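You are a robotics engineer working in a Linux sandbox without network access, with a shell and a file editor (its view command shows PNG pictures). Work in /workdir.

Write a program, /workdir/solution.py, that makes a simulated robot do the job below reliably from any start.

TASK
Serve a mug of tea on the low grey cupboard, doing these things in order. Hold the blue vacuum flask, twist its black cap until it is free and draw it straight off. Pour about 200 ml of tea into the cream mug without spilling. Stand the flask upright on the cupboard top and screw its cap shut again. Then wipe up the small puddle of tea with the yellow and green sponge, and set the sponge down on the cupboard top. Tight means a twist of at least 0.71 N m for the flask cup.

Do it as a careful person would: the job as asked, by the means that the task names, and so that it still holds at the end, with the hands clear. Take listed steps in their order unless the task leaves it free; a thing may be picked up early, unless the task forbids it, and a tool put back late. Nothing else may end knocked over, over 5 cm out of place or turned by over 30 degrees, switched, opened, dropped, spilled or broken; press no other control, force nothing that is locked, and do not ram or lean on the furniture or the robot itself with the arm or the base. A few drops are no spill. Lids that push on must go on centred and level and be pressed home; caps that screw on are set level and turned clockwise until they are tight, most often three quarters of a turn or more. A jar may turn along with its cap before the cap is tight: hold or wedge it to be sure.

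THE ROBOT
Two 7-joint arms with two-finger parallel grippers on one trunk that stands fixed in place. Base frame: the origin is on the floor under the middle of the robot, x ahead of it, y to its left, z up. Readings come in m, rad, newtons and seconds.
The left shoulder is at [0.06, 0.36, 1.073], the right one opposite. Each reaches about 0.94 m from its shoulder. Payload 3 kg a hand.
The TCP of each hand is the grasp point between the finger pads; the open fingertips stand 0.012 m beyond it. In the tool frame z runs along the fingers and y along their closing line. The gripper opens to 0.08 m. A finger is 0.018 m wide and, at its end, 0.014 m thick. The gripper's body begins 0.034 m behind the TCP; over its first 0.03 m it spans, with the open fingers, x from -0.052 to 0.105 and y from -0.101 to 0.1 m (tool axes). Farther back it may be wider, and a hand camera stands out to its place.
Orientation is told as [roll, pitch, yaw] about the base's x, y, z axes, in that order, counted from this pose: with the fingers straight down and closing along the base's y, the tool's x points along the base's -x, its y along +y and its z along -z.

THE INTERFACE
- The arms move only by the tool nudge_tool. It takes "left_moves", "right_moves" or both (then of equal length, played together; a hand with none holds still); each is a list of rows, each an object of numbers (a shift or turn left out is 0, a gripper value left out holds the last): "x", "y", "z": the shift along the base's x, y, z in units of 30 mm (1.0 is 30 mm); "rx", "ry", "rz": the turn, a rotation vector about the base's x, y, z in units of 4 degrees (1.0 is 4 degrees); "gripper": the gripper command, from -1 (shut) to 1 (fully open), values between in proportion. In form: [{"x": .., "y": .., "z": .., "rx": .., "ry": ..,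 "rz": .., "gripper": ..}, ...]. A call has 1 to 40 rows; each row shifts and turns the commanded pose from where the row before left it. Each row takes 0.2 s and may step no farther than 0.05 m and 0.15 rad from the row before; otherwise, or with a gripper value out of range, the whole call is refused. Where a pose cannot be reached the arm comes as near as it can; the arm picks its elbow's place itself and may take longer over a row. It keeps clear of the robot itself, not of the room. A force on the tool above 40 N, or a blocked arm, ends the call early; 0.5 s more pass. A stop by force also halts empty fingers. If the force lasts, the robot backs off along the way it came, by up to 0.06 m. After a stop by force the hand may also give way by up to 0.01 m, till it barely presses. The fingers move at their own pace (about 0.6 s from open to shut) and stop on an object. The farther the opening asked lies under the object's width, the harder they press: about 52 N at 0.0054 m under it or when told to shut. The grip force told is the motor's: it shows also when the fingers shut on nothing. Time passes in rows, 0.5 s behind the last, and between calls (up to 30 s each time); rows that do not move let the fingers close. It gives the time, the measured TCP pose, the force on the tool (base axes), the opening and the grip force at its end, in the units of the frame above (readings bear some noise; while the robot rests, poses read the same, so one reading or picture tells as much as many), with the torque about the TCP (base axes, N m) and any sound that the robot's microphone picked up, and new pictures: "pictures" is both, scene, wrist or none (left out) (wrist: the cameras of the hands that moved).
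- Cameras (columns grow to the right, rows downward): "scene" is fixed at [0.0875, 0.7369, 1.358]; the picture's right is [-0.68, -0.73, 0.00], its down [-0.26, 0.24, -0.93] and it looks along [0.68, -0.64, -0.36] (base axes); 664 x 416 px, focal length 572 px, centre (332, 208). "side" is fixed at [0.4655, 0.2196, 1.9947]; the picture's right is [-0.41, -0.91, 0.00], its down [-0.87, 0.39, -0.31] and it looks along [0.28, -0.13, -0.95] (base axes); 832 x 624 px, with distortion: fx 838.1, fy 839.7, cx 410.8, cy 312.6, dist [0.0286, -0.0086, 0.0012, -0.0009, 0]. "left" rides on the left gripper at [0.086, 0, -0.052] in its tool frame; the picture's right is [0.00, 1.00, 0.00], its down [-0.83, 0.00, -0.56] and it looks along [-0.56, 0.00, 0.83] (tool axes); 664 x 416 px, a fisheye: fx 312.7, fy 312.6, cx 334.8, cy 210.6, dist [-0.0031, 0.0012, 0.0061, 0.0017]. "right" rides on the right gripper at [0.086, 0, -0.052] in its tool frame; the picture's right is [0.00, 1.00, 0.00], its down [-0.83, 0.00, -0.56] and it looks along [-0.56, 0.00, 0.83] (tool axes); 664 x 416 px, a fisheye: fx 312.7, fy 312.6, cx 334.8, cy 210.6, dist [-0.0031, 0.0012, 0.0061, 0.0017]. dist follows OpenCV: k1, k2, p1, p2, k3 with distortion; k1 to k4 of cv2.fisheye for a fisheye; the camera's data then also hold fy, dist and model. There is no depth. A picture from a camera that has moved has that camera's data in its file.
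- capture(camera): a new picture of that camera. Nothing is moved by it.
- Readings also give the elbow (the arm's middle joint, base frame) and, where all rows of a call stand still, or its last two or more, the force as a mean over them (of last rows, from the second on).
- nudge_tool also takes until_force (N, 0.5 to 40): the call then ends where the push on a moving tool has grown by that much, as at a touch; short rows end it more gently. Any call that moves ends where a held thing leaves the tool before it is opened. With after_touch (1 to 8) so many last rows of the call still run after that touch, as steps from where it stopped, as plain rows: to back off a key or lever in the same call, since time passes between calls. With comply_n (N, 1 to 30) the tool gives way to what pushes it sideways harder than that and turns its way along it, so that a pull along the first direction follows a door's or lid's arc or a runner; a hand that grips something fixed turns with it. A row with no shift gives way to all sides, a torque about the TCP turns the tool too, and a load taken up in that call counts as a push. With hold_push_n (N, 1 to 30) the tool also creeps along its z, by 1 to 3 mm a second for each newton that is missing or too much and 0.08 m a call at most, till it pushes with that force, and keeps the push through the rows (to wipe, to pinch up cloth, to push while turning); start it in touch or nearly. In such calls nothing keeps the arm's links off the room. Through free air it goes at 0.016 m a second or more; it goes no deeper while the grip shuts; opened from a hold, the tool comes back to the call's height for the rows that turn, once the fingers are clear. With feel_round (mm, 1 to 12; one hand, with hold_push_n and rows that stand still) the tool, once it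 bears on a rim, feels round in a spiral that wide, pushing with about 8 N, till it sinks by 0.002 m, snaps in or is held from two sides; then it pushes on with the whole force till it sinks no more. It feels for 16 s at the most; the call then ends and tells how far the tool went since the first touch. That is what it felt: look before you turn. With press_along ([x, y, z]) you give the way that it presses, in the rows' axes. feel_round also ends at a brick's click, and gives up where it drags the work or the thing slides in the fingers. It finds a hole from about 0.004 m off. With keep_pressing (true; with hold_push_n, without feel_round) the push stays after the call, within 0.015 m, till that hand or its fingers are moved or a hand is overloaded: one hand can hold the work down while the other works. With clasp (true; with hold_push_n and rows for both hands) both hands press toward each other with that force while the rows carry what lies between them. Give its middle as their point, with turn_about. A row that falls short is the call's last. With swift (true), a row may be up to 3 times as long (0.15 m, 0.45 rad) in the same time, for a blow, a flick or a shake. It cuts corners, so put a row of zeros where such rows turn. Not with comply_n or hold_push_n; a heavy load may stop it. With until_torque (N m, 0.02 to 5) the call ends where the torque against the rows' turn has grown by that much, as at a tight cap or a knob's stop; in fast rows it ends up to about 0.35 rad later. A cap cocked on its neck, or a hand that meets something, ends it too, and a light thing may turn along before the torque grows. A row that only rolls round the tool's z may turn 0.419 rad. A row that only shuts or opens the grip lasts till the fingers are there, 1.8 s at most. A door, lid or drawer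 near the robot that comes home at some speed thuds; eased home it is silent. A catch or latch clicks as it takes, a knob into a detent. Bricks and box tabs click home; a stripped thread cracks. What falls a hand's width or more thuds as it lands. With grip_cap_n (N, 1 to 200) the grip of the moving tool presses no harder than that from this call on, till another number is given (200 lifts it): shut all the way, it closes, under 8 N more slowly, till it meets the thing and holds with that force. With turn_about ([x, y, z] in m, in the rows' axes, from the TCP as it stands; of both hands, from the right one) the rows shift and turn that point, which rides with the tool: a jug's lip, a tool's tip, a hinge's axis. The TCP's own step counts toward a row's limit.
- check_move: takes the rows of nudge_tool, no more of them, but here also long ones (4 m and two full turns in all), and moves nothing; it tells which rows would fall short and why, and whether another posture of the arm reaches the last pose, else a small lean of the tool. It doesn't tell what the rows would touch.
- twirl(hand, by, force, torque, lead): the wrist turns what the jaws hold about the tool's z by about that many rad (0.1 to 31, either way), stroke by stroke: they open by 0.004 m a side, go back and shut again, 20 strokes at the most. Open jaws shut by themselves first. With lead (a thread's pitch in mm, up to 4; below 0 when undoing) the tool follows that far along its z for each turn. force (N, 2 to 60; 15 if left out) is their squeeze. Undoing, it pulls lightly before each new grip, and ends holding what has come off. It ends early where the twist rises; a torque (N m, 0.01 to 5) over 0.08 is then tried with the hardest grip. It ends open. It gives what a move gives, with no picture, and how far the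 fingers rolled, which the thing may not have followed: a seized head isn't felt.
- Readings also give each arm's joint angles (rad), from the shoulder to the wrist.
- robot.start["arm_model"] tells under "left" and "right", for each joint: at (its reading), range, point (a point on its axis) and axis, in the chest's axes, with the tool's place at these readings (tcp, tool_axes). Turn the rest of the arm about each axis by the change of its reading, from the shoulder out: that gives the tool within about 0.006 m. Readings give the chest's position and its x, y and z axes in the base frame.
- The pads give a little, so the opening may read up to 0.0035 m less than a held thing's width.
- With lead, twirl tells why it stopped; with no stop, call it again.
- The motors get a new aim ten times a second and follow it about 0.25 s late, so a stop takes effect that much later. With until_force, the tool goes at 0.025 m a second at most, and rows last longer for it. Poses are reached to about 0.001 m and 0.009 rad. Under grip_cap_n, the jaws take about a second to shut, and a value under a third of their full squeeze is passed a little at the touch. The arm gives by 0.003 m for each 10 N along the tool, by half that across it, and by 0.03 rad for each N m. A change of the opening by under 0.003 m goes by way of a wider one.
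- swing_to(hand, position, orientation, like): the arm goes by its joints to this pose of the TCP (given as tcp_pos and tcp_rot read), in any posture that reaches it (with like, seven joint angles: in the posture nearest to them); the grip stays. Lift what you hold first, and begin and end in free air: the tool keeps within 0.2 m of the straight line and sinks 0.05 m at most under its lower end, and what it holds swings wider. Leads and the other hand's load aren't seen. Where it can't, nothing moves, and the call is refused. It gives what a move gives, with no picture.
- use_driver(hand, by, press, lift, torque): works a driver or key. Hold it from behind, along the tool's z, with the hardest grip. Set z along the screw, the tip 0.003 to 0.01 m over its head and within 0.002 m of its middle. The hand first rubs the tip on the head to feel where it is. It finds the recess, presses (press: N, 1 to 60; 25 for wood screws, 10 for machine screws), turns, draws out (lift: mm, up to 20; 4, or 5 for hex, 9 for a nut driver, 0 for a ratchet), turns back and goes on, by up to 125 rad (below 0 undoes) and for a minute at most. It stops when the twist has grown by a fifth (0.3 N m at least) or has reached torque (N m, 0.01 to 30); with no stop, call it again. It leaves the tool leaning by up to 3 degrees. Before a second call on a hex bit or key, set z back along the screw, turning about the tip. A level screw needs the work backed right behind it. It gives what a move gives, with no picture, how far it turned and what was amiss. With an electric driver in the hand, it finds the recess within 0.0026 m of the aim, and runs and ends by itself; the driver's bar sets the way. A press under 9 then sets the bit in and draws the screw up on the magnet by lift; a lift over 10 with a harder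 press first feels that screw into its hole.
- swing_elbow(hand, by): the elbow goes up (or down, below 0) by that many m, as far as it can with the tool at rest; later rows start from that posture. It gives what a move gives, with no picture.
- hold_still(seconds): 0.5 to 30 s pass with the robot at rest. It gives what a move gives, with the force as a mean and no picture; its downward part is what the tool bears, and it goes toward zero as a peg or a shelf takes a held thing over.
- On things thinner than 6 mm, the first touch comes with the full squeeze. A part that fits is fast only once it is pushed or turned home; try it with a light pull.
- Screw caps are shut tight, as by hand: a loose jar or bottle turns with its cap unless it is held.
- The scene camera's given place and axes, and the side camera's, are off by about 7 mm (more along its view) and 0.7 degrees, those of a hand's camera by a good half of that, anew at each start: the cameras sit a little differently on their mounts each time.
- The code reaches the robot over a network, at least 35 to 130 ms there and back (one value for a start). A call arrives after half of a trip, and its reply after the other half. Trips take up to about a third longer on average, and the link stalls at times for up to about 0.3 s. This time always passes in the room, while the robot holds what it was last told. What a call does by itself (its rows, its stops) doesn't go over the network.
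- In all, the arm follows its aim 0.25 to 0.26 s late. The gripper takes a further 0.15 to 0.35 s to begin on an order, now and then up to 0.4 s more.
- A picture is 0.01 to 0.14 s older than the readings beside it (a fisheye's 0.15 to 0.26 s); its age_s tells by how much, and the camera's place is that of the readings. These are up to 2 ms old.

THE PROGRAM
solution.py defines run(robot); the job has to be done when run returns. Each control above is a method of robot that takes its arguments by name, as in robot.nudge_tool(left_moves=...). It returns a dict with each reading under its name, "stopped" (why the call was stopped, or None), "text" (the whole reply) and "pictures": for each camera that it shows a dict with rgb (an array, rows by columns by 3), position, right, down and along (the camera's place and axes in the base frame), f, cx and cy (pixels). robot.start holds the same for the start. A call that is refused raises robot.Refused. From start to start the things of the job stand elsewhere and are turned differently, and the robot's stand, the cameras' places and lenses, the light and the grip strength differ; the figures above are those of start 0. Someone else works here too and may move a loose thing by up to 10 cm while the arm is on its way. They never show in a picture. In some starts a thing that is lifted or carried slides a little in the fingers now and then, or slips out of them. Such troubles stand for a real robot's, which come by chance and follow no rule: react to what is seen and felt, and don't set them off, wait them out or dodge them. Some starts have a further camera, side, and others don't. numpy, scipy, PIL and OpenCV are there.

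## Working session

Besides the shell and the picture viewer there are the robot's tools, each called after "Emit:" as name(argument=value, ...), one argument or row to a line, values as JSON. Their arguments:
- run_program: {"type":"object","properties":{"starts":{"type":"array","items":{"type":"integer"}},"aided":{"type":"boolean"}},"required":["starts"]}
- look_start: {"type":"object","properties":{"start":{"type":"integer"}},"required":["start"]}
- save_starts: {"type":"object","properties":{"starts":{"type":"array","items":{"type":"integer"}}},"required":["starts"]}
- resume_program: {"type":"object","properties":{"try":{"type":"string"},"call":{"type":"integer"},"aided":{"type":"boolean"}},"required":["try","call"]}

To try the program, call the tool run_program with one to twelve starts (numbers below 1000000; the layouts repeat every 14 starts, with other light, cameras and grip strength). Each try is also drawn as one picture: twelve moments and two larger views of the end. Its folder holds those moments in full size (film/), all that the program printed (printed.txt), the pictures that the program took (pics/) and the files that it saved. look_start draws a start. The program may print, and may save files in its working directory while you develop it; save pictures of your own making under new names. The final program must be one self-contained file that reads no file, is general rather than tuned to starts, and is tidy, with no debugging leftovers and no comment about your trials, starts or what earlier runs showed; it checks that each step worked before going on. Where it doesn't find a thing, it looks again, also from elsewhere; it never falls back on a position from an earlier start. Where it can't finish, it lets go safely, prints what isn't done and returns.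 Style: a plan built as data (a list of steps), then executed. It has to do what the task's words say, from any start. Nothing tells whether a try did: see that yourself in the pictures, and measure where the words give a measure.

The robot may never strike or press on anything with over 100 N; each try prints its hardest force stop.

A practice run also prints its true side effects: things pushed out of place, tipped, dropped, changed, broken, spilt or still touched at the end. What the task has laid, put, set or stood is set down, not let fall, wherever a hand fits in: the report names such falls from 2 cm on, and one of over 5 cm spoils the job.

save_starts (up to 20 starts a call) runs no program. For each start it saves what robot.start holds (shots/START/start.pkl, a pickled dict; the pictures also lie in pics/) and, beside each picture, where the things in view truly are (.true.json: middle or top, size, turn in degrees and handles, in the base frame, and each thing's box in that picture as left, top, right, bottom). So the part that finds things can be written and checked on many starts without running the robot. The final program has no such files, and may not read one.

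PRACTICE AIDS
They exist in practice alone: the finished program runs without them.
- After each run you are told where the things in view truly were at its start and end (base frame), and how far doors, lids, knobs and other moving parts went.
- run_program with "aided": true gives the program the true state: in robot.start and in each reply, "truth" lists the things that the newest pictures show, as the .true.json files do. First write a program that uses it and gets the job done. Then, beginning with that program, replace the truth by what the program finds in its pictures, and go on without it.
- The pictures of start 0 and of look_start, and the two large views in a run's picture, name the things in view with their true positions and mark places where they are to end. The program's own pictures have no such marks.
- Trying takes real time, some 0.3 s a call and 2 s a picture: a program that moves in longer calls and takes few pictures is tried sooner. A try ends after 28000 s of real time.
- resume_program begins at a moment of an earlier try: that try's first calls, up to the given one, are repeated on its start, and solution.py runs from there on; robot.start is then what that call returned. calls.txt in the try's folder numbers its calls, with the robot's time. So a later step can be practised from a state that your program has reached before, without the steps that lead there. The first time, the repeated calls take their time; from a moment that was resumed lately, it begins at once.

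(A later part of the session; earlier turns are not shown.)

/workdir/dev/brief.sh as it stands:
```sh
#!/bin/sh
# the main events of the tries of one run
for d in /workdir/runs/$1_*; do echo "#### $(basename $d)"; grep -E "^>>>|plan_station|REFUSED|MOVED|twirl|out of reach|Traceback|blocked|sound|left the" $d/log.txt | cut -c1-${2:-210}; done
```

Emit:
run_program(
  starts=[151,5,4,6,7,9],
  aided=true,
)

```text
start 151: the program ran to its end; ended at 491 s after 206 calls; force stops 0; side effects: none; picture: runs/017_start151/film.png
truly, at the start (base frame, m): vacuum flask middle [0.73, -0.115, 0.926], turned -95.0 degrees; mug middle [0.836, -0.253, 0.847], turned -65.0 degrees; low cupboard top top [0.795, 0.05, 0.8], turned -90.0 degrees; sponge middle [0.664, 0.308, 0.816]; flask cup middle [0.73, -0.115, 1.032], turned -95.0 degrees
truly, at the end (base frame, m): vacuum flask middle [0.723, -0.118, 0.926], turned -101.0 degrees; mug middle [0.836, -0.253, 0.847], turned -65.0 degrees; low cupboard top top [0.795, 0.05, 0.8], turned -90.0 degrees; sponge middle [0.691, 0.272, 0.816]; flask cup middle [0.723, -0.118, 1.032], turned 172.0 degrees
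truly, parts that move: left low cupboard door turns from 0 (shut) to 108 (open) degrees: 0 at the start, 0 to 0 on the way, 0 at the end
195 ml of tea are in the mug
done
END calls 206 sim 490s real 1890s

start 5: the program ran to its end; ended at 571 s after 238 calls; force stops 1, the hardest at 40 N; side effects: none; picture: runs/017_start5/film.png
truly, at the start (base frame, m): vacuum flask middle [0.821, -0.056, 0.926], turned -50.0 degrees; mug middle [0.702, -0.196, 0.847], turned 153.0 degrees; low cupboard top top [0.795, 0.0, 0.8], turned -90.0 degrees; sponge middle [0.919, 0.152, 0.816]; flask cup middle [0.821, -0.056, 1.032], turned -50.0 degrees
truly, at the end (base frame, m): vacuum flask middle [0.637, -0.078, 0.926], turned -82.0 degrees; mug middle [0.702, -0.196, 0.847], turned 153.0 degrees; low cupboard top top [0.795, 0.0, 0.8], turned -90.0 degrees; sponge middle [0.861, 0.127, 0.816]; flask cup middle [0.637, -0.078, 1.032], turned -86.0 degrees
truly, parts that move: left low cupboard door turns from 0 (shut) to 108 (open) degrees: 0 at the start, 0 to 0 on the way, 0 at the end
212 ml of tea are in the mug
done
END calls 238 sim 571s real 1831s

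start 4: the program ran to its end; ended at 558 s after 255 calls; force stops 0; side effects: none; picture: runs/017_start4/film.png
truly, at the start (base frame, m): vacuum flask middle [0.765, -0.106, 0.926], turned 29.0 degrees; mug middle [0.951, -0.126, 0.847], turned 67.0 degrees; low cupboard top top [0.845, 0.1, 0.8], turned -90.0 degrees; sponge middle [0.747, 0.425, 0.816]; flask cup middle [0.765, -0.106, 1.032], turned 28.0 degrees
truly, at the end (base frame, m): vacuum flask middle [0.698, 0.005, 0.926], turned 37.0 degrees; mug middle [0.951, -0.126, 0.847], turned 67.0 degrees; low cupboard top top [0.845, 0.1, 0.8], turned -90.0 degrees; sponge middle [0.759, 0.335, 0.816]
truly, parts that move: left low cupboard door turns from 0 (shut) to 108 (open) degrees: 0 at the start, 0 to 0 on the way, 0 at the end
could not stand the flask where both hands reach it: the flask has slipped or met something
194 ml of tea are in the mug
done
END calls 255 sim 558s real 1661s

start 6: the program ran to its end; ended at 477 s after 209 calls; force stops 0; side effects: none; picture: runs/017_start6/film.png
truly, at the start (base frame, m): vacuum flask middle [0.632, -0.128, 0.926], turned -24.0 degrees; mug middle [0.786, -0.085, 0.847], turned -147.0 degrees; low cupboard top top [0.795, 0.1, 0.8], turned -90.0 degrees; sponge middle [0.77, 0.338, 0.816]; flask cup middle [0.632, -0.128, 1.032], turned -24.0 degrees
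truly, at the end (base frame, m): vacuum flask middle [0.632, -0.128, 0.926], turned -17.0 degrees; mug middle [0.786, -0.085, 0.847], turned -147.0 degrees; low cupboard top top [0.795, 0.1, 0.8], turned -90.0 degrees; sponge middle [0.768, 0.308, 0.816]; flask cup middle [0.632, -0.128, 1.032], turned -107.0 degrees
truly, parts that move: left low cupboard door turns from 0 (shut) to 108 (open) degrees: 0 at the start, 0 to 0 on the way, 0 at the end
194 ml of tea are in the mug
done
END calls 209 sim 477s real 1652s

start 7: the program ran to its end; ended at 522 s after 222 calls; force stops 0; side effects: none; picture: runs/017_start7/film.png
truly, at the start (base frame, m): vacuum flask middle [0.636, -0.076, 0.926], turned -34.0 degrees; mug middle [0.772, -0.198, 0.847], turned 144.0 degrees; low cupboard top top [0.795, 0.05, 0.8], turned -90.0 degrees; sponge middle [0.683, 0.393, 0.816]; flask cup middle [0.636, -0.076, 1.032], turned -35.0 degrees
truly, at the end (base frame, m): vacuum flask middle [0.639, -0.077, 0.926], turned -41.0 degrees; mug middle [0.772, -0.198, 0.847], turned 144.0 degrees; low cupboard top top [0.795, 0.05, 0.8], turned -90.0 degrees; sponge middle [0.725, 0.272, 0.816]; flask cup middle [0.639, -0.077, 1.032], turned -42.0 degrees
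truly, parts that move: left low cupboard door turns from 0 (shut) to 108 (open) degrees: 0 at the start, 0 to 0 on the way, 0 at the end
213 ml of tea are in the mug
done
END calls 222 sim 522s real 1751s

start 9: the program ran to its end; ended at 526 s after 223 calls; force stops 0; side effects: none; picture: runs/017_start9/film.png
truly, at the start (base frame, m): vacuum flask middle [0.915, 0.038, 0.926], turned -87.0 degrees; mug middle [0.681, -0.111, 0.847], turned 126.0 degrees; low cupboard top top [0.795, 0.1, 0.8], turned -90.0 degrees; sponge middle [0.861, 0.215, 0.816]
truly, at the end (base frame, m): vacuum flask middle [0.723, 0.0, 0.926], turned -138.0 degrees; mug middle [0.681, -0.111, 0.847], turned 126.0 degrees; low cupboard top top [0.795, 0.1, 0.8], turned -90.0 degrees; sponge middle [0.853, 0.212, 0.816]
truly, parts that move: left low cupboard door turns from 0 (shut) to 108 (open) degrees: 0 at the start, 0 to 0 on the way, 0 at the end
197 ml of tea are in the mug
done
END calls 223 sim 526s real 1558s
```

```bash
cd /workdir; dev/brief.sh 017
```

```text
#### 017_start151
    plan_station left grasp az -75 spot [ 0.73  -0.118  0.805] az -75 cost 2.5 3.0s
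>>> 195 ml of tea are in the mug
138 345s set_flask_do nudge l [ 0.726 -0.111  0.967] j-2.5 w79.9 F[-0.05 -0.08 -0.58] Tz0.03 MOVED vacuum flask [ 0.728 -0.118  0.927]->[ 0.724 -0.118  0.926]
155 410s screw_cap_sh twirl r [ 0.723 -0.117  1.043] j-1.0 w79.7 F[ 0.66 -0.11  0.08] Tz-0.02 fingers rolled: 6.004 strokes: 5 stopped: the twist at the wrist rose to the torque asked for
>>> done
#### 017_start4
    plan_station right grasp az 75 spot [0.694 0.004 0.806] az 90 cost 3.3 2.5s
>>> could not stand the flask where both hands reach it: the flask has slipped or met something
>>> 194 ml of tea are in the mug
195 461s screw_cap_sh twirl l [0.694 0.005 1.044] j-2.0 w80.1 F[ 0.02 -0.06 -0.25] Tz-0.05 fingers rolled: 5.969 strokes: 4 stopped: the twist at the wrist rose to the torque asked for
208 478s release_flas nudge r [0.695 0.003 0.965] j-2.4 w80.3 F[ 0.01  0.02 -0.26] Tz0.0 MOVED vacuum flask [0.695 0.006 0.927]->[0.699 0.006 0.926]
>>> done
#### 017_start5
    plan_station right grasp az 90 spot [ 0.641 -0.082  0.81 ] az 60 cost 7.5 4.0s
>>> 212 ml of tea are in the mug
169 430s set_flask_do nudge r [ 0.638 -0.083  0.967] j-2.8 w79.7 F[-0.71 -0.15 -1.15] Tz0.01 MOVED vacuum flask [ 0.64  -0.081  0.927]->[ 0.637 -0.079  0.926]
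184 479s screw_cap_sh twirl l [ 0.637 -0.078  1.044] j-1.9 w80.2 F[-0.11  0.28  0.17] Tz-0.03 fingers rolled: 5.794 strokes: 4 stopped: the twist at the wrist rose to the torque asked for
>>> done
#### 017_start6
    plan_station left grasp az -90 spot [ 0.629 -0.13   0.802] az -90 cost 1.9 3.5s
>>> 194 ml of tea are in the mug
159 396s screw_cap_sh twirl r [ 0.628 -0.127  1.045] j-1.0 w80.2 F[ 0.2  -0.75  0.11] Tz0.0 fingers rolled: 5.847 strokes: 5 stopped: the twist at the wrist rose to the torque asked for
170 410s release_flas nudge l [ 0.629 -0.122  0.966] j-2.5 w79.9 F[-0.05  0.15 -0.57] Tz0.01 MOVED vacuum flask [ 0.628 -0.129  0.927]->[ 0.632 -0.128  0.926]
>>> done
#### 017_start7
    plan_station right grasp az 90 spot [ 0.635 -0.078  0.807] az 90 cost 1.9 2.7s
>>> 213 ml of tea are in the mug
163 427s screw_cap_sh twirl l [ 0.635 -0.076  1.044] j-2.0 w80.0 F[-0.19 -0.16  0.  ] Tz0.02 fingers rolled: 5.794 strokes: 4 stopped: the twist at the wrist rose to the torque asked for
176 444s release_flas nudge r [ 0.635 -0.079  0.968] j-2.5 w79.9 F[-0.23 -0.08 -0.05] Tz0.0 MOVED vacuum flask [ 0.635 -0.076  0.927]->[ 0.639 -0.076  0.926]
>>> done
#### 017_start9
    plan_station left grasp az -45 spot [ 0.721 -0.     0.801] az -105 cost 5.6 4.1s
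47 74s set_flask_do nudge l [0.722 0.004 0.963] j-2.2 w80.1 F[ 0.22 -0.34 -2.22] Tz-0.01 MOVED vacuum flask [ 0.72  -0.001  0.927]->[ 0.723 -0.003  0.927]
>>> 197 ml of tea are in the mug
167 435s screw_cap_sh twirl r [0.722 0.001 1.042] j-1.0 w80.0 F[ 0.4  -0.42  0.15] Tz0.0 fingers rolled: 6.004 strokes: 5 stopped: the twist at the wrist rose to the torque asked for
>>> done
```

View /workdir/runs/017_start6/film.png

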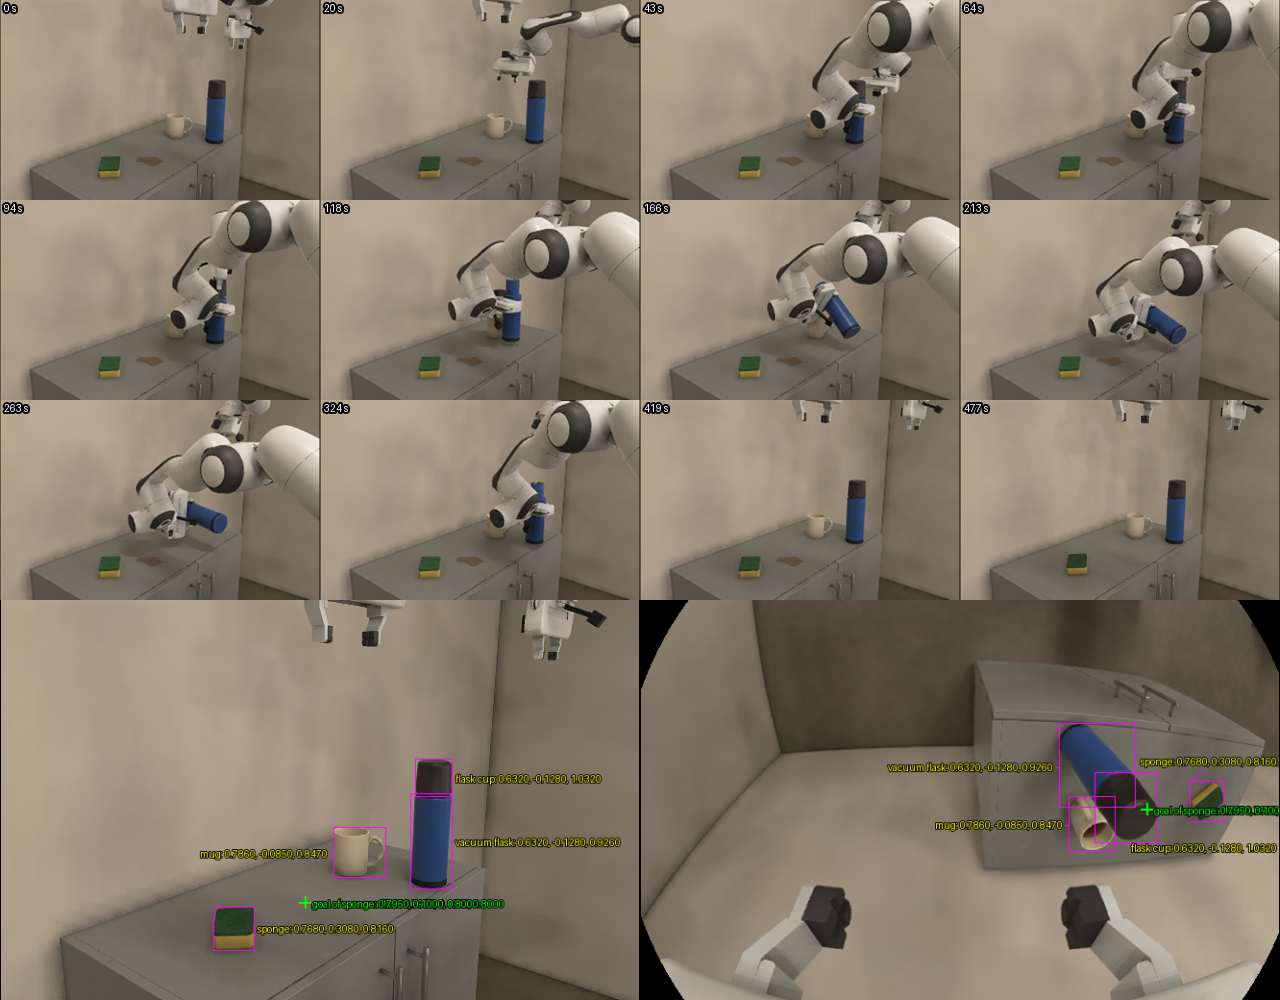

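```bash
cd /workdir; grep -n -B6 -A6 -i "above 40\|force on the tool\|stopped" runs/017_start5/log.txt | cut -c1-230 | head -120
```

```text
38-== stand the flask where both hands reach it
39-41 55s go swing l [0.684 0.194 1.219] j-0.4 w80.0 F[ 0.3 -0.3 -0.7] Tz0.0
40-42 57s go swing l [0.499 0.36  1.282] j0.0 w80.0 F[-0.1 -0.6 -0.5] Tz-0.01
41-43 58s carry_flask nudge r [ 0.821 -0.059  0.97 ] j-2.1 w73.4 F[-0.4  0.  -7.7] Tz0.0 vacuum @[39  0  2] t0
42-44 71s guide_flask nudge r [ 0.64  -0.083  0.985] j-2.7 w73.4 F[-0.4 -0.4 -7.4] Tz-0.03 vacuum @[39  0  2] t1
43-46 74s set_flask_do hold_ r [ 0.64  -0.083  0.985] j-2.7 w73.4 F[ 0.17 -0.01 -7.81] Tz0.0 vacuum @[39  0  2] t1
44:47 76s set_flask_do nudge r [ 0.639 -0.084  0.966] j-2.8 w73.4 F[ 0.9  0.1 -6.7] Tz0.01 vacuum @[39  0  2] t1 stopped in row 8 (right hand): the force on the tool changed by as muc
45-48 78s set_flask_do hold_ r [ 0.639 -0.084  0.966] j-2.8 w73.4 F[ 0.3   0.25 -5.6 ] Tz-0.01 vacuum @[39  0  2] t1
46-49 78s set_flask_do nudge r [ 0.639 -0.083  0.966] j-2.8 w73.4 F[ 0.9 -0.7 -5.9] Tz0.03 vacuum @[39  0  2] t0
47-50 80s set_flask_do hold_ r [ 0.639 -0.083  0.966] j-2.8 w73.4 F[ 0.38 -0.61 -5.77] Tz0.03 vacuum @[39  0  2] t0
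48-51 81s set_flask_do nudge r [ 0.639 -0.083  0.966] j-2.8 w73.4 F[ 0.3  0.5 -2. ] Tz0.01 vacuum @[39  0  2] t0
49-52 82s set_flask_do hold_ r [ 0.639 -0.083  0.966] j-2.8 w73.4 F[ 0.6   0.26 -0.62] Tz0.02 vacuum @[39  0  2] t0
50-53 84s set_flask_do nudge r [ 0.639 -0.083  0.966] j-2.8 w80.0 F[ 0.22  0.2  -1.19] Tz0.02
--
146-156 382s right_flask nudge r [ 0.617 -0.231  0.999] j-2.4 w72.5 F[-0.3  0.  -4.4] Tz0.01 vacuum @[40  0  2] t1
147-157 402s pour_tea hold_ r [ 0.617 -0.231  0.999] j-2.4 w72.5 F[-0.07  0.02 -5.02] Tz-0.01 vacuum @[40  0  2] t1 l [ 0.668 -0.018  1.217] j-0.9 w72.1 F[ 0.03 -0.01 -0.56] Tz0.01 flask c@[ 0  0 11] t26 y-125.0
148->>> 212 ml of tea are in the mug
149-== stand the flask upright
150-158 415s guide_flask nudge r [ 0.638 -0.08   0.984] j-2.7 w72.5 F[-0.4 -0.5 -5.2] Tz0.0 vacuum @[40  0  3] t1
151-160 418s set_flask_do hold_ r [ 0.638 -0.08   0.984] j-2.7 w72.5 F[-0.33  0.22 -5.06] Tz0.01 vacuum @[40  0  3] t1 l [ 0.668 -0.018  1.217] j-0.9 w72.1 F[ 0.08 -0.06 -0.41] Tz-0.01 flask c@[ 0  0 11] t26 y-125.0
152:161 420s set_flask_do nudge r [ 0.64  -0.081  0.967] j-2.8 w72.5 F[ 0.2  0.1 -4.1] Tz0.03 vacuum @[40  0  2] t1 stopped in row 8 (right hand): the force on the tool changed by as muc
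153-162 421s set_flask_do hold_ r [ 0.64  -0.082  0.967] j-2.8 w72.5 F[-0.17 -0.05 -4.67] Tz0.01 vacuum @[40  0  2] t1 l [ 0.668 -0.018  1.217] j-0.9 w72.1 F[ 0.08  0.   -0.36] Tz0.01 flask c@[ 0  0 11] t26 y-125.0
154-163 422s set_flask_do nudge r [ 0.64  -0.082  0.967] j-2.8 w72.5 F[ 1.1  0.4 -4.5] Tz-0.05 vacuum @[40  0  2] t1
155-164 424s set_flask_do hold_ r [ 0.64  -0.082  0.967] j-2.8 w72.5 F[-0.04  0.08 -4.98] Tz-0.01 vacuum @[40  0  2] t1 l [ 0.668 -0.018  1.217] j-0.9 w72.1 F[ 0.24 -0.13 -0.5 ] Tz-0.03 flask c@[ 0  0 11] t26 y-125.0
156-165 425s set_flask_do nudge r [ 0.639 -0.082  0.967] j-2.8 w72.5 F[ 0.5 -1.   1.6] Tz-0.02 vacuum @[40  0  3] t1
157-166 426s set_flask_do hold_ r [ 0.639 -0.082  0.967] j-2.8 w72.5 F[ 0.78 -1.44  2.35] Tz-0.01 vacuum @[40  1  2] t1 l [ 0.667 -0.018  1.217] j-0.9 w72.1 F[ 0.13 -0.13 -0.49] Tz0.02 flask c@[ 0  0 11] t26 y-125.0
158-167 427s set_flask_do nudge r [ 0.638 -0.082  0.967] j-2.8 w72.5 F[ 0.9 -0.7 -1.3] Tz-0.03 vacuum @[40  0  2] t1
--
163-174 436s close_on_fla nudge r [ 0.636 -0.08   0.966] j-2.8 w79.7 F[-0.6 -0.9 -0.4] Tz0.03
164-175 438s close_on_fla nudge r [ 0.636 -0.08   0.966] j-2.8 w73.0 F[-0.47 -0.8   0.07] Tz0.0 vacuum @[39  0  2] t0
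165-177 441s flask_stands hold_ r [ 0.636 -0.08   0.966] j-2.8 w73.0 F[-0.13 -0.71  0.01] Tz-0.01 vacuum @[39  0  2] t0 l [ 0.667 -0.018  1.217] j-0.9 w72.1 F[-0.06  0.12 -0.32] Tz-0.01 flask c@[ 0  0 11] t26 y-125.0
166-== set the cap on
167-178 443s go swing l [ 0.637 -0.078  1.121] j0.0 w72.1 F[-0.7  0.4 -0.2] Tz0.02 flask c@[ 0  0 12] t0 y-83.0
168-179 444s reach_over_f nudge l [ 0.638 -0.078  1.121] j0.0 w72.1 F[ 0.1 -0.6 -1.6] Tz0.0 flask c@[ 1  0 12] t0 y-83.0
169:180 449s seat_cap nudge l [ 0.637 -0.077  1.048] j0.0 w72.1 F[ 0.2 -0.9 -0.1] Tz0.0 flask c@[ 0  0 12] t0 y-83.0 stopped in row 21 (left hand): the force on the tool changed by as muc
170-== screw the cap shut
171-181 450s screw_cap_sh nudge l [ 0.637 -0.077  1.048] j0.0 w80.2 F[-0.36 -0.25  0.14] Tz-0.01
172-182 451s screw_cap_sh hold_ r [ 0.636 -0.079  0.966] j-2.8 w73.0 F[ 0.21 -0.62 -0.11] Tz0.02 vacuum @[39  0  2] t0
173-183 452s screw_cap_sh nudge l [ 0.637 -0.077  1.048] j0.0 w80.2 F[ 0.   0.6 -0.4] Tz0.01
174:184 479s screw_cap_sh twirl l [ 0.637 -0.078  1.044] j-1.9 w80.2 F[-0.11  0.28  0.17] Tz-0.03 fingers rolled: 5.794 strokes: 4 stopped: the twist at the wrist rose to the torque asked for
175-185 481s screw_cap_sh nudge l [ 0.637 -0.078  1.044] j-1.9 w73.0 F[-0.13 -0.15 -0.02] Tz-0.02 flask c@[ 0  0 12] t0 y-86.0
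176-186 482s screw_cap_sh hold_ r [ 0.636 -0.079  0.966] j-2.8 w73.0 F[ 0.34 -0.74 -0.04] Tz0.02 vacuum @[39  0  2] t0 l [ 0.637 -0.078  1.044] j-1.9 w73.0 F[-0.17 -0.22  0.27] Tz-0.02 flask c@[ 0  0 12] t0 y-86.0
177-187 483s screw_cap_sh nudge l [ 0.637 -0.078  1.044] j-2.0 w73.0 F[-0.8  0.1  2.5] Tz0.17 flask c@[ 0  0 12] t0 y-86.0
178-188 484s screw_cap_sh nudge l [ 0.637 -0.078  1.044] j-2.0 w73.0 F[-0.3  0.1  3. ] Tz0.47 flask c@[ 0  0 12] t0 y-87.0
179-189 485s screw_cap_sh nudge l [ 0.637 -0.078  1.044] j-2.0 w73.0 F[ 1.2 -0.2  1.1] Tz0.73 flask c@[ 0  0 12] t0 y-87.0
180-190 486s screw_cap_sh nudge l [ 0.637 -0.078  1.044] j-2.0 w73.0 F[0.6 0.3 1.1] Tz0.99 flask c@[ 0  0 12] t0 y-88.0
--
204-    find_sponge [0.918 0.151 0.8  ] err [-1 -1  0] 0.70 0.55
205-215 523s take_sponge nudge l [0.904 0.141 0.849] j-2.1 w79.8 F[0.7 0.2 0.1] Tz0.01
206-216 525s straddle_spo nudge l [0.903 0.144 0.819] j-2.1 w79.8 F[ 0.2 -0.9  0. ] Tz0.0
207-218 530s take_sponge nudge l [0.903 0.143 0.819] j-2.1 w41.9 F[-0.18  0.    0.03] Tz-0.02 sponge@[14 -2 13] tNone
208-== wipe the puddle
209-220 538s wipe nudge l [0.668 0.072 0.838] j-3.0 w39.2 F[-1.2 -0.1 -0.8] Tz-0.04 sponge@[13 -2 14] tNone
210:221 540s wipe nudge l [0.668 0.069 0.819] j-3.0 w39.2 F[-0.3 -0.6  0.9] Tz0.01 sponge@[13 -2 12] tNone stopped in row 6 (left hand): the force on the tool changed by as much
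211:222 546s wipe nudge l [0.702 0.098 0.816] j-3.1 w36.7 F[-1.  -0.1  2.6] Tz-0.03 sponge@[15 -1 11] tNone stops so far: 1, the hardest at 40 N stopped in row 30 (left hand): the force on the tool passed its limit 
212-223 547s wipe nudge l [0.703 0.099 0.833] j-3.1 w36.7 F[-1.3  0.5 -0.7] Tz0.0 sponge@[13 -2 13] tNone stops so far: 1, the hardest at 40 N
213-== set the sponge down
214-224 552s lay_sponge_d nudge l [0.843 0.124 0.838] j-2.1 w36.7 F[-0.3  0.3  0.5] Tz-0.02 sponge@[12 -2 15] tNone stops so far: 1, the hardest at 40 N
215:225 554s release_spon nudge l [0.843 0.122 0.818] j-2.1 w36.7 F[-1.1  0.   0.8] Tz0.02 sponge@[14 -2 13] tNone stops so far: 1, the hardest at 40 N stopped in row 6 (left hand): the force on the tool changed by as much
216-226 555s release_spon nudge l [0.843 0.122 0.818] j-2.1 w79.6 F[-0.08  0.02  0.02] Tz0.01 stops so far: 1, the hardest at 40 N
217-227 556s release_spon hold_ stops so far: 1, the hardest at 40 N
218-228 558s release_spon nudge l [0.821 0.121 0.898] j-2.1 w79.6 F[-0.4 -0.3  0.4] Tz0.01 stops so far: 1, the hardest at 40 N
219-== see that the sponge lies on the top
220-229 561s take_viewpoi swing l [0.837 0.141 0.948] j-1.0 w79.6 F[ 0.1  0.9 -0.5] Tz0.04 stops so far: 1, the hardest at 40 N
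221-230 563s take_viewpoi swing l [0.82  0.128 0.999] j0.0 w79.6 F[ 0.8  0.  -0.1] Tz-0.01 stops so far: 1, the hardest at 40 N
```

```bash
cd /workdir; sed -n '/== stand the flask where both/,/== twist/p' runs/017_start4/log.txt | cut -c1-220; sed -n '/== set the cap on/,/== let go of the flask/p' runs/017_start6/log.txt | cut -c1-220
```

```text
== stand the flask where both hands reach it
41 58s go swing l [0.665 0.174 1.209] j-0.4 w80.2 F[0.3 0.5 0.5] Tz0.03
42 60s go swing l [0.5   0.36  1.282] j-0.0 w80.2 F[ 2.  -0.3  0. ] Tz0.0
43 61s carry_flask nudge r [ 0.764 -0.107  0.97 ] j-2.4 w72.2 F[ 0.5 -0.1 -7.6] Tz-0.02 vacuum @[40  0  2] t0
44 62s guide_flask nudge r [ 0.763 -0.108  0.984] j-2.4 w71.7 F[ 0.   0.2 -7.1] Tz0.0 vacuum @[57  0  2] t0 stopped in row 3 (right hand): the force on the tool changed by as muc
46 67s guide_flask nudge r [ 0.732 -0.057  0.984] j-2.4 w71.7 F[ 0.1  0.5 -5.6] Tz-0.07 vacuum @[57  0  2] t1 stopped in row 7 (right hand): the force on the tool changed by as muc
48 69s guide_flask nudge r [ 0.731 -0.055  0.984] j-2.4 w71.7 F[-0.3  0.1 -6.6] Tz0.04 vacuum @[57  0  3] t1 stopped in row 1 (right hand): the force on the tool changed by as muc
50 71s guide_flask nudge r [ 0.726 -0.05   0.983] j-2.4 w71.7 F[ 0.   0.6 -5.9] Tz-0.01 vacuum @[56  0  2] t0 stopped in row 2 (right hand): the force on the tool changed by as muc
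52 74s set_flask_do hold_ r [ 0.726 -0.05   0.983] j-2.4 w71.7 F[ 0.38 -0.2  -5.41] Tz0.0 vacuum @[56  0  2] t0
53 75s set_flask_do nudge r [ 0.727 -0.05   0.983] j-2.4 w71.7 F[ 0.1 -1.2 -4.1] Tz-0.03 vacuum @[56  0  3] t0 stopped in row 2 (right hand): the force on the tool changed by as muc
54 77s set_flask_do hold_ r [ 0.727 -0.05   0.983] j-2.4 w71.7 F[ 0.02  0.08 -4.62] Tz0.02 vacuum @[56  0  3] t0
55 78s set_flask_do nudge r [ 0.727 -0.05   0.983] j-2.4 w71.7 F[ 0.5 -0.6 -2.8] Tz0.01 vacuum @[56  0  3] t0
56 79s set_flask_do hold_ r [ 0.726 -0.05   0.984] j-2.4 w71.7 F[ 0.74 -0.31 -1.07] Tz-0.01 vacuum @[57  0  3] t0
57 81s set_flask_do nudge r [ 0.726 -0.05   0.984] j-2.4 w80.0 F[-0.02 -0.11 -1.33] Tz0.01
59 84s close_on_fla nudge r [ 0.722 -0.089  0.965] j-2.4 w80.0 F[-0.1  0.  -0.5] Tz-0.03
    refine_flask [ 0.727 -0.046  0.801] err [-1  2  1] 0.46
62 88s close_on_fla nudge r [ 0.728 -0.049  0.966] j-2.4 w80.0 F[-1.  -1.2  0.8] Tz0.02
63 90s close_on_fla nudge r [ 0.727 -0.049  0.966] j-2.4 w71.8 F[-0.02 -0.46  0.46] Tz0.06 vacuum @[40  0  2] t0
>>> could not stand the flask where both hands reach it: the flask has slipped or met something
== stand the flask where both hands reach it
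65 92s carry_flask nudge r [ 0.727 -0.05   0.968] j-2.4 w71.8 F[ 0.3 -0.5 -7.8] Tz-0.01 vacuum @[39  0  2] t0
66 96s guide_flask nudge r [0.693 0.002 0.987] j-2.4 w71.8 F[ 0.1 -1.  -8. ] Tz0.02 vacuum @[40  0  2] t0
68 99s set_flask_do hold_ r [0.693 0.002 0.987] j-2.4 w71.8 F[-0.16  0.05 -7.5 ] Tz-0.02 vacuum @[40  0  2] t0
69 101s set_flask_do nudge r [0.694 0.002 0.966] j-2.4 w71.7 F[-0.6  0.5 -6.4] Tz0.03 vacuum @[39  0  2] t0 stopped in row 9 (right hand): the force on the tool changed by as muc
70 103s set_flask_do hold_ r [0.694 0.002 0.966] j-2.4 w71.7 F[-0.35  0.   -5.52] Tz-0.01 vacuum @[39  0  2] t0
71 104s set_flask_do nudge r [0.694 0.002 0.966] j-2.4 w71.7 F[ 0.7 -0.2 -3.7] Tz0.03 vacuum @[39  0  2] t0
72 105s set_flask_do hold_ r [0.694 0.002 0.966] j-2.4 w71.7 F[-0.57 -0.55 -1.73] Tz0.02 vacuum @[39  0  2] t0
73 106s set_flask_do nudge r [0.694 0.002 0.966] j-2.4 w71.7 F[-0.6 -1.4 -1.3] Tz-0.01 vacuum @[39  0  2] t0
74 108s set_flask_do hold_ r [0.694 0.002 0.966] j-2.4 w71.7 F[-0.28 -0.72 -0.52] Tz0.04 vacuum @[39  0  2] t0
75 110s set_flask_do nudge r [0.694 0.002 0.966] j-2.4 w79.8 F[ 0.04 -0.24 -1.11] Tz0.01
77 113s close_on_fla nudge r [ 0.694 -0.039  0.964] j-2.4 w79.8 F[-0.3  0.1  0. ] Tz-0.01
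    refine_flask [0.693 0.005 0.801] err [-1  1  1] 0.44
80 116s close_on_fla nudge r [0.693 0.002 0.965] j-2.4 w79.8 F[-0.1 -2.5  0.3] Tz0.01
81 118s close_on_fla nudge r [0.693 0.002 0.965] j-2.4 w71.7 F[ 0.72 -0.66  0.  ] Tz-0.01 vacuum @[38  0  2] t0
83 121s flask_stands hold_ r [0.693 0.002 0.965] j-2.4 w71.7 F[ 0.95 -0.5  -0.09] Tz0.02 vacuum @[38  0  2] t0
== twist the cap free
== set the cap on
151 345s go swing r [ 0.628 -0.124  1.122] j0.0 w73.0 F[ 0.6  0.1 -0.7] Tz-0.01 flask c@[ 0  0 12] t0 y-117.0
152 346s reach_over_f nudge r [ 0.628 -0.124  1.122] j0.0 w73.0 F[ 0.7  0.3 -0.8] Tz-0.02 flask c@[ 0  0 12] t0 y-117.0
153 348s seat_cap nudge r [ 0.628 -0.124  1.098] j0.0 w73.0 F[0.3 0.4 0. ] Tz-0.03 flask c@[-1  0 12] t0 y-117.0 stopped in row 8 (right hand): the force on the tool changed by as muc
154 356s seat_cap nudge r [ 0.628 -0.127  1.048] j0.0 w73.0 F[-0.97 -0.25  3.83] Tz-0.04 flask c@[ 0  0 12] t0 y-117.0 the right tool went since the first touch: [-0.0002, -0.0027, -0.05] stopped in row 5 (right hand): i
155 357s seat_cap nudge r [ 0.628 -0.127  1.048] j0.0 w73.0 F[ 0.1 -0.9  0.3] Tz0.01 flask c@[ 0  0 12] t0 y-117.0 stopped in row 2 (right hand): the force on the tool changed by as muc
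== screw the cap shut
156 358s screw_cap_sh nudge r [ 0.629 -0.127  1.048] j0.0 w80.2 F[-0.37 -0.03  0.01] Tz0.0
157 359s screw_cap_sh hold_ l [ 0.628 -0.122  0.966] j-2.5 w72.3 F[-0.59 -0.68  0.02] Tz-0.05 vacuum @[39  0  5] t0
158 360s screw_cap_sh nudge r [ 0.629 -0.127  1.048] j0.0 w80.2 F[ 0.1 -1.   0.6] Tz0.03
159 396s screw_cap_sh twirl r [ 0.628 -0.127  1.045] j-1.0 w80.2 F[ 0.2  -0.75  0.11] Tz0.0 fingers rolled: 5.847 strokes: 5 stopped: the twist at the wrist rose to the torque asked for
160 398s screw_cap_sh nudge r [ 0.629 -0.127  1.045] j-1.0 w73.3 F[ 0.59 -0.09  0.01] Tz0.0 flask c@[ 2  0 13] t0 y-105.0
161 399s screw_cap_sh hold_ r [ 0.629 -0.127  1.045] j-1.0 w73.3 F[ 0.42 -0.42  0.05] Tz0.04 flask c@[ 2  0 13] t0 y-105.0 l [ 0.628 -0.122  0.966] j-2.5 w71.4 F[-1.04 -0.1  -0.23] Tz0.01 vacuum @[38  0  7] t0
162 400s screw_cap_sh nudge r [ 0.628 -0.127  1.045] j-1.0 w73.3 F[ 1.8 -0.3 -0.1] Tz0.27 flask c@[ 2  0 13] t0 y-106.0
163 401s screw_cap_sh nudge r [ 0.628 -0.127  1.045] j-1.0 w73.3 F[ 1.1 -1.3  2.7] Tz0.46 flask c@[ 2  0 13] t0 y-106.0
164 402s screw_cap_sh nudge r [ 0.628 -0.126  1.045] j-1.0 w73.3 F[ 0.4 -0.4  3.1] Tz0.69 flask c@[ 3  0 13] t0 y-106.0
165 403s screw_cap_sh nudge r [ 0.628 -0.126  1.045] j-1.0 w73.3 F[ 0.5 -0.9  2.6] Tz1.0 flask c@[ 3  0 13] t0 y-107.0
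== let go of the cap
166 404s release_cap nudge r [ 0.628 -0.126  1.044] j-1.0 w80.0 F[-0.08 -0.4   1.11] Tz0.01
167 405s release_cap hold_ l [ 0.629 -0.122  0.965] j-2.5 w71.4 F[ 0.35  0.44 -0.35] Tz0.05 vacuum @[39 -1  8] t0
168 407s release_cap nudge r [ 0.628 -0.126  1.122] j-1.0 w80.0 F[-0.2  0.1 -0.6] Tz0.05
169 409s go swing r [ 0.5   -0.36   1.282] j-0.0 w80.0 F[0.4 0.  0.5] Tz0.03
== let go of the flask
```

```bash
cd /workdir; ls runs/017_start5 runs/017_start5/film; sed -n '215,226p' runs/017_start5/calls.txt | cut -c1-400; cat dev/xhead.py dev/model.py | head -80; ls dev; grep -h -A5 "== wipe the puddle" runs/01[4-7]_*/log.txt | grep "wipe nudge" | cut -c1-170
```

```text
runs/017_start5:
calls.txt
film
film.png
log.txt
pics
printed.txt
shots.pkl
solution.py

runs/017_start5/film:
00_0s.png
01_26s.png
02_50s.png
03_77s.png
04_104s.png
05_131s.png
06_175s.png
07_252s.png
08_324s.png
09_382s.png
10_479s.png
11_571s.png
215 522.8 s nudge_tool
216 524.8 s nudge_tool
217 526.4 s hold_still
218 530.4 s nudge_tool
219 531.5 s hold_still
220 537.7 s nudge_tool
221 539.5 s nudge_tool
222 546.0 s nudge_tool
223 546.9 s nudge_tool
224 551.8 s nudge_tool
225 554.0 s nudge_tool
226 555.4 s nudge_tool

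# ---- experiment helpers
np.set_printoptions(precision=4,suppress=True,linewidth=220)
def mkbody(robot):
    st=dict(robot.start); st.setdefault('arm_model',MODEL); robot.start=st
    return Body(robot)
def tr(b,n):
    for t in b.now.get('truth',[]):
        if t['name']==n: return t
    return dict(centre=[0,0,0],yaw=None,tilt=None)
def log(b,h,tag=''):
    r=b.now; p,R=b.pose(h); c=tr(b,'flask cup'); f=tr(b,'vacuum flask')
    ex=[l for l in r['text'].split('\n') if not l.startswith(('left_','right_','chest','time','truth')) and 'joints allow' not in l]
    print(tag,f"{r['time']:.1f}",p,'z',R[:,2],f"j7 {b.joints(h)[6]:.2f} w{b.opening(h)*1000:.1f}",'F',r[h+'_force'],'T',r[h+'_torque'],'cap',np.array(c['centre']),c.get('yaw'),c.get('tilt'),'fl',np.array(f['centre']),f.get('yaw'),f.get('tilt'),*[e[:100] for e in ex])
MODEL={'left': {'at': [0.11624, -0.37594, 0.12182, 2.04657, 0.04485, 1.46852, 0.22497], 'range': [[-2.86234, 2.86234], [-1.72788, 1.72788], [-2.86234, 2.86234], [0.10472, 3.03687], [-2.86234, 2.86234], [-0.57596, 3.12414], [-3.64774, 2.07694]], 'point': [[0.06, 0.36, 0.0], [0.06, 0.36, 0.0], [-0.0552, 0.3735, 0.2939], [0.0193, 0.3547, 0.324], [0.399, 0.264, 0.3668], [0.399, 0.264, 0.3668], [0.4848, 0.2443, 0.2597]], 'axis': [[0.0, 0.0, -1.0], [0.116, 0.9932, 0.0], [0.3647, -0.0426, -0.9302], [0.2274, 0.9728, 0.0446], [-0.9697, 0.2219, 0.1022], [0.2231, 0.9748, 0.0], [0.0001, 0.0, 1.0]], 'slides': [False, False, False, False, False, False, False], 'tcp': [0.4848, 0.2443, 0.1597], 'tool_axes': [[-1.0, 0.0, 0.0001], [0.0, 1.0, 0.0], [-0.0001, 0.0, -1.0]]}, 'right': {'at': [0.11694, -0.01222, 0.09163, 1.67063, 0.00105, 1.48301, 0.20822], 'range': [[-2.86234, 2.86234], [-1.72788, 1.72788], [-2.86234, 2.86234], [0.10472, 3.03687], [-2.86234, 2.86234], [-0.57596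, 3.12414], [-3.64774, 2.07694]], 'point': [[0.06, -0.36, 0.0], [0.06, -0.36, 0.0], [0.0562, -0.3604, 0.316], [0.1369, -0.3434, 0.317], [0.5182, -0.2626, 0.3655], [0.5182, -0.2626, 0.3655], [0.6043, -0.2444, 0.2585]], 'axis': [[0.0, 0.0, 1.0], [-0.1167, 0.9932, 0.0], [-0.0121, -0.0014, 0.9999], [-0.207, 0.9783, -0.0011], [0.9746, 0.2061, -0.0876], [-0.2069, 0.9784, -0.0001], [0.0001, 0.0, -1.0]], 'slides': [False, False, False, False, False, False, False], 'tcp': [0.6043, -0.2445, 0.1585], 'tool_axes': [[-1.0, -0.0001, -0.0001], [-0.0001, 1.0, 0.0], [0.0001, 0.0, -1.0]]}}
aid0.py
base.py
body.py
brief.sh
build.sh
c_vision_old.py
cam.py
common.py
data.py
e1.py
e2.py
e3.py
e30.py
e31.py
e4.py
e5.py
ed.py
kin.py
log.py
model.py
o1.txt
o2.txt
old
p1.py
p2.py
p3.py
p4.py
p5.py
p6.py
p7.py
q1.py
q2.py
q3.py
q4.py
q5.py
q6.py
q7.py
shots.py
t1.py
t2.py
t3.py
t4.py
t5.py
v1.py
v2.py
v3.py
v4.py
v5.py
v6.py
v7.py
v8.py
vc.py
w1.py
w10.py
w2.py
w3.py
w4.py
w5.py
w6.py
w7.py
w8.py
w9.py
x1.py
x2.py
x20.py
x3.py
x4.py
xhead.py
202 504s wipe nudge l [0.787 0.101 0.84 ] j-2.1 w38.9 F[-0.2  0.1 -0.3] Tz-0.01 sponge@[-2  0  6] tNone
203 506s wipe nudge l [0.785 0.101 0.821] j-2.1 w38.9 F[-1.2 -0.2  1.7] Tz0.01 sponge@[-2  0  5] tNone stopped in row 6 (left hand): the force on the tool changed by as m
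204 514s wipe nudge l [0.791 0.148 0.818] j-2.1 w39.1 F[-1.3  1.6  4.3] Tz0.02 sponge@[-2 -1  2] tNone
205 515s wipe nudge l [0.81  0.127 0.818] j-2.1 w39.1 F[-1.5  2.1  5.3] Tz0.02 sponge@[-2 -1  1] tNone
206 516s wipe nudge l [0.809 0.125 0.832] j-2.1 w38.9 F[ 0.1  0.  -1. ] Tz-0.01 sponge@[-2  0  5] tNone
191 461s wipe nudge l [0.768 0.165 0.837] j-0.6 w38.4 F[-0.9  0.7 -0.6] Tz0.0 sponge@[-1  0  4] tNone
192 463s wipe nudge l [0.768 0.166 0.819] j-0.6 w38.4 F[-0.5 -0.3  0.5] Tz0.0 sponge@[-1  0  2] tNone stopped in row 6 (left hand): the force on the tool changed by as mu
193 472s wipe nudge l [0.683 0.13  0.815] j-0.5 w38.2 F[-1.9 -1.4  5.9] Tz0.02 sponge@[-1 -1 -1] tNone
194 473s wipe nudge l [0.757 0.18  0.815] j-0.7 w38.2 F[-2.  -1.2  4. ] Tz0.02 sponge@[-1 -1 -1] tNone
195 474s wipe nudge l [0.757 0.182 0.831] j-0.7 w38.0 F[ 1.  -0.8 -0.9] Tz-0.05 sponge@[-2 -1  2] tNone
236 522s wipe nudge l [0.771 0.103 0.839] j-0.8 w38.9 F[0.1 0.4 0.1] Tz-0.01 sponge@[-1  0  5] tNone
237 523s wipe nudge l [0.771 0.104 0.82 ] j-0.8 w39.0 F[0.8 0.6 0.1] Tz0.01 sponge@[-2  0  4] tNone stopped in row 6 (left hand): the force on the tool changed by as much
238 532s wipe nudge l [0.681 0.086 0.817] j-0.7 w39.0 F[-2.1 -0.3  4.8] Tz0.01 sponge@[-2 -1  1] tNone
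239 534s wipe nudge l [0.764 0.118 0.817] j-0.8 w39.0 F[-2.2 -0.3  5. ] Tz0.02 sponge@[-2 -1  1] tNone
240 535s wipe nudge l [0.764 0.118 0.831] j-0.8 w38.9 F[0.3 0.  0.8] Tz0.04 sponge@[-2  0  5] tNone
209 506s wipe nudge l [0.749 0.056 0.84 ] j-1.8 w38.7 F[-0.6  1.4 -0.2] Tz0.0 sponge@[-1  0  5] tNone
210 508s wipe nudge l [0.749 0.056 0.82 ] j-1.7 w38.7 F[-0.3 -0.9  0.3] Tz0.01 sponge@[-1  0  3] tNone stopped in row 6 (left hand): the force on the tool changed by as m
211 517s wipe nudge l [0.699 0.126 0.816] j-1.8 w39.1 F[-1.8  1.7  6.1] Tz0.02 sponge@[-1 -1  0] tNone
212 518s wipe nudge l [0.764 0.081 0.816] j-1.8 w39.1 F[-2.1  1.8  5.6] Tz0.02 sponge@[-1 -1  0] tNone
213 519s wipe nudge l [0.764 0.081 0.831] j-1.8 w39.0 F[-0.4  0.4 -1.5] Tz0.02 sponge@[-1  0  3] tNone
276 576s wipe nudge l [0.718 0.147 0.839] j1.1 w36.2 F[ 0.3  0.  -0.7] Tz0.01 sponge@[-1  0  5] tNone
277 578s wipe nudge l [0.717 0.147 0.82 ] j1.1 w36.5 F[0.6 0.  0.8] Tz-0.02 sponge@[-1  0  3] tNone stopped in row 6 (left hand): the force on the tool changed by as much
278 586s wipe nudge l [0.742 0.187 0.816] j1.0 w36.5 F[-1.   2.4  4.9] Tz0.0 sponge@[-2  0  1] tNone
279 587s wipe nudge l [0.752 0.16  0.816] j1.0 w36.5 F[0.  2.  4.7] Tz-0.02 sponge@[-2  0  1] tNone
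280 588s wipe nudge l [0.752 0.159 0.832] j1.0 w36.4 F[ 0.3 -0.5 -1.1] Tz0.01 sponge@[-1  0  3] tNone
219 529s wipe nudge l [0.665 0.07  0.837] j-3.0 w33.9 F[ 0.8  1.1 -1. ] Tz-0.05 sponge@[15 -3  7] tNone
220 530s wipe nudge l [0.666 0.07  0.827] j-3.0 w33.9 F[-0.1  0.2  0.7] Tz-0.03 sponge@[15 -4  6] tNone stopped in row 4 (left hand): the force on the tool changed by as 
221 539s wipe nudge l [0.735 0.125 0.82 ] j-3.2 w31.0 F[-0.7  0.2  4.6] Tz0.01 sponge@[16 -4  4] tNone
222 540s wipe nudge l [0.687 0.056 0.817] j-2.9 w28.0 F[0.5 1.5 3.1] Tz-0.01 sponge@[19 -5  0] tNone
223 541s wipe nudge l [0.686 0.055 0.834] j-3.0 w26.4 F[-0.2  0.5 -0.4] Tz0.0 sponge@[19 -4  2] tNone
267 558s wipe nudge l [0.764 0.227 0.836] j1.0 w38.7 F[0.2 0.4 0.2] Tz0.02 sponge@[ 8  1 16] tNone
268 560s wipe nudge l [0.763 0.227 0.82 ] j1.0 w38.7 F[-0.3  0.2  0.4] Tz-0.02 sponge@[ 9  2 14] tNone stopped in row 5 (left hand): the force on the tool changed by as m
269 568s wipe nudge l [0.677 0.194 0.816] j0.7 w38.7 F[-2.2 -0.5  4.6] Tz0.01 sponge@[11  2 12] tNone
270 570s wipe nudge l [0.752 0.241 0.816] j0.9 w38.7 F[-2.1 -1.   5.5] Tz0.03 sponge@[12  2 12] tNone
271 571s wipe nudge l [0.753 0.241 0.831] j0.9 w38.7 F[ 0.5  0.1 -1.1] Tz-0.01 sponge@[10  1 14] tNone
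292 607s wipe nudge l [0.756 0.228 0.837] j0.9 w38.9 F[ 0.8 -0.2  0.2] Tz0.02 sponge@[ 7  2 13] tNone
293 609s wipe nudge l [0.758 0.231 0.818] j0.9 w38.9 F[0.9 0.1 0.9] Tz0.0 sponge@[ 8  2 13] tNone stopped in row 6 (left hand): the force on the tool changed by as much
294 617s wipe nudge l [0.677 0.188 0.815] j0.6 w38.9 F[-2.  -0.5  4.9] Tz0.03 sponge@[10  2 10] tNone
295 619s wipe nudge l [0.745 0.244 0.815] j0.8 w38.9 F[-0.9 -1.5  4.1] Tz0.03 sponge@[10  2 10] tNone
296 620s wipe nudge l [0.745 0.245 0.831] j0.9 w38.9 F[-0.3  0.5 -0.3] Tz-0.02 sponge@[ 8  2 12] tNone
189 459s wipe nudge l [0.77  0.165 0.838] j-0.6 w39.6 F[ 0.1  0.1 -0.5] Tz0.02 sponge@[4 0 6] tNone
190 461s wipe nudge l [0.771 0.164 0.821] j-0.6 w39.6 F[-0.4  0.8 -0.2] Tz0.0 sponge@[3 0 4] tNone stopped in row 5 (left hand): the force on the tool changed by as much
191 469s wipe nudge l [0.685 0.129 0.817] j-0.5 w39.7 F[-2.1 -1.   4.5] Tz-0.03 sponge@[3 0 1] tNone
192 471s wipe nudge l [0.759 0.178 0.817] j-0.7 w39.7 F[-0.7 -0.7  4.3] Tz0.0 sponge@[3 0 1] tNone
193 472s wipe nudge l [0.759 0.18  0.832] j-0.7 w39.6 F[ 0.  -0.2 -1.4] Tz0.02 sponge@[3 0 4] tNone
235 523s wipe nudge l [0.784 0.153 0.84 ] j-2.0 w40.1 F[ 0.7  0.3 -0.5] Tz0.0 sponge@[0 0 6] tNone
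236 525s wipe nudge l [0.785 0.15  0.821] j-2.0 w40.1 F[ 0.4 -0.2  1.2] Tz0.01 sponge@[ 0 -1  5] tNone stopped in row 6 (left hand): the force on the tool changed by as m
237 533s wipe nudge l [0.791 0.196 0.817] j-2.0 w40.1 F[-1.6  1.9  5. ] Tz0.0 sponge@[ 1 -1  1] tNone
238 534s wipe nudge l [0.81  0.174 0.817] j-2.0 w40.1 F[-0.8  2.5  5.1] Tz-0.02 sponge@[ 1 -1  1] tNone
239 535s wipe nudge l [0.81  0.172 0.831] j-2.0 w40.1 F[ 0.3  0.  -1.1] Tz0.02 sponge@[0 0 4] tNone
220 538s wipe nudge l [0.668 0.072 0.838] j-3.0 w39.2 F[-1.2 -0.1 -0.8] Tz-0.04 sponge@[13 -2 14] tNone
221 540s wipe nudge l [0.668 0.069 0.819] j-3.0 w39.2 F[-0.3 -0.6  0.9] Tz0.01 sponge@[13 -2 12] tNone stopped in row 6 (left hand): the force on the tool changed by as m
222 546s wipe nudge l [0.702 0.098 0.816] j-3.1 w36.7 F[-1.  -0.1  2.6] Tz-0.03 sponge@[15 -1 11] tNone stops so far: 1, the hardest at 40 N stopped in row 30 (left hand)
223 547s wipe nudge l [0.703 0.099 0.833] j-3.1 w36.7 F[-1.3  0.5 -0.7] Tz0.0 sponge@[13 -2 13] tNone stops so far: 1, the hardest at 40 N
192 446s wipe nudge l [0.761 0.222 0.84 ] j-0.5 w30.0 F[-0.1  0.6 -0.5] Tz0.0 sponge@[-1  0  8] tNone
193 447s wipe nudge l [0.762 0.222 0.824] j-0.5 w30.0 F[ 0.3 -0.1  0.4] Tz0.01 sponge@[-1  0  7] tNone stopped in row 6 (left hand): the force on the tool changed by as m
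194 456s wipe nudge l [0.683 0.175 0.819] j-0.4 w30.0 F[-2.5 -1.3  5.4] Tz0.0 sponge@[-1  0  3] tNone
195 458s wipe nudge l [0.745 0.237 0.82 ] j-0.6 w30.0 F[-1.7 -1.8  4. ] Tz0.02 sponge@[-1 -1  4] tNone
196 458s wipe nudge l [0.745 0.238 0.835] j-0.6 w30.1 F[ 0.6 -0.1 -0.4] Tz0.01 sponge@[-2  0  7] tNone
202 487s wipe nudge l [0.77  0.15  0.839] j-1.0 w38.3 F[ 0.3 -0.8 -0.2] Tz0.0 sponge@[2 0 6] tNone
203 489s wipe nudge l [0.77  0.15  0.822] j-1.0 w38.3 F[0.2 0.5 1. ] Tz-0.04 sponge@[2 0 5] tNone stopped in row 5 (left hand): the force on the tool changed by as much
204 498s wipe nudge l [0.681 0.134 0.817] j-0.9 w38.3 F[-2.5 -1.3  4.2] Tz-0.01 sponge@[2 0 1] tNone
205 499s wipe nudge l [0.766 0.162 0.817] j-1.0 w38.6 F[-2.9 -0.6  5. ] Tz0.0 sponge@[ 2 -1  1] tNone
206 500s wipe nudge l [0.766 0.163 0.833] j-1.0 w38.5 F[ 0.2 -0.6 -0.1] Tz0.0 sponge@[1 0 6] tNone
205 492s wipe nudge l [0.758 0.227 0.837] j-0.6 w38.4 F[ 1.1  0.  -0.5] Tz-0.01 sponge@[-1  0  3] tNone
206 494s wipe nudge l [0.759 0.226 0.818] j-0.6 w38.8 F[-0.6  0.5  1.5] Tz0.0 sponge@[0 0 1] tNone stopped in row 6 (left hand): the force on the tool changed by as much
207 503s wipe nudge l [0.687 0.173 0.815] j-0.5 w38.8 F[-0.8 -1.1  5.3] Tz0.02 sponge@[-2  0 -1] tNone
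208 504s wipe nudge l [0.742 0.239 0.815] j-0.6 w38.8 F[-2.2 -1.   5.1] Tz-0.04 sponge@[-1  0 -1] tNone
209 505s wipe nudge l [0.742 0.24  0.831] j-0.6 w38.8 F[0.7 0.5 0. ] Tz0.0 sponge@[-1  0  2] tNone
```

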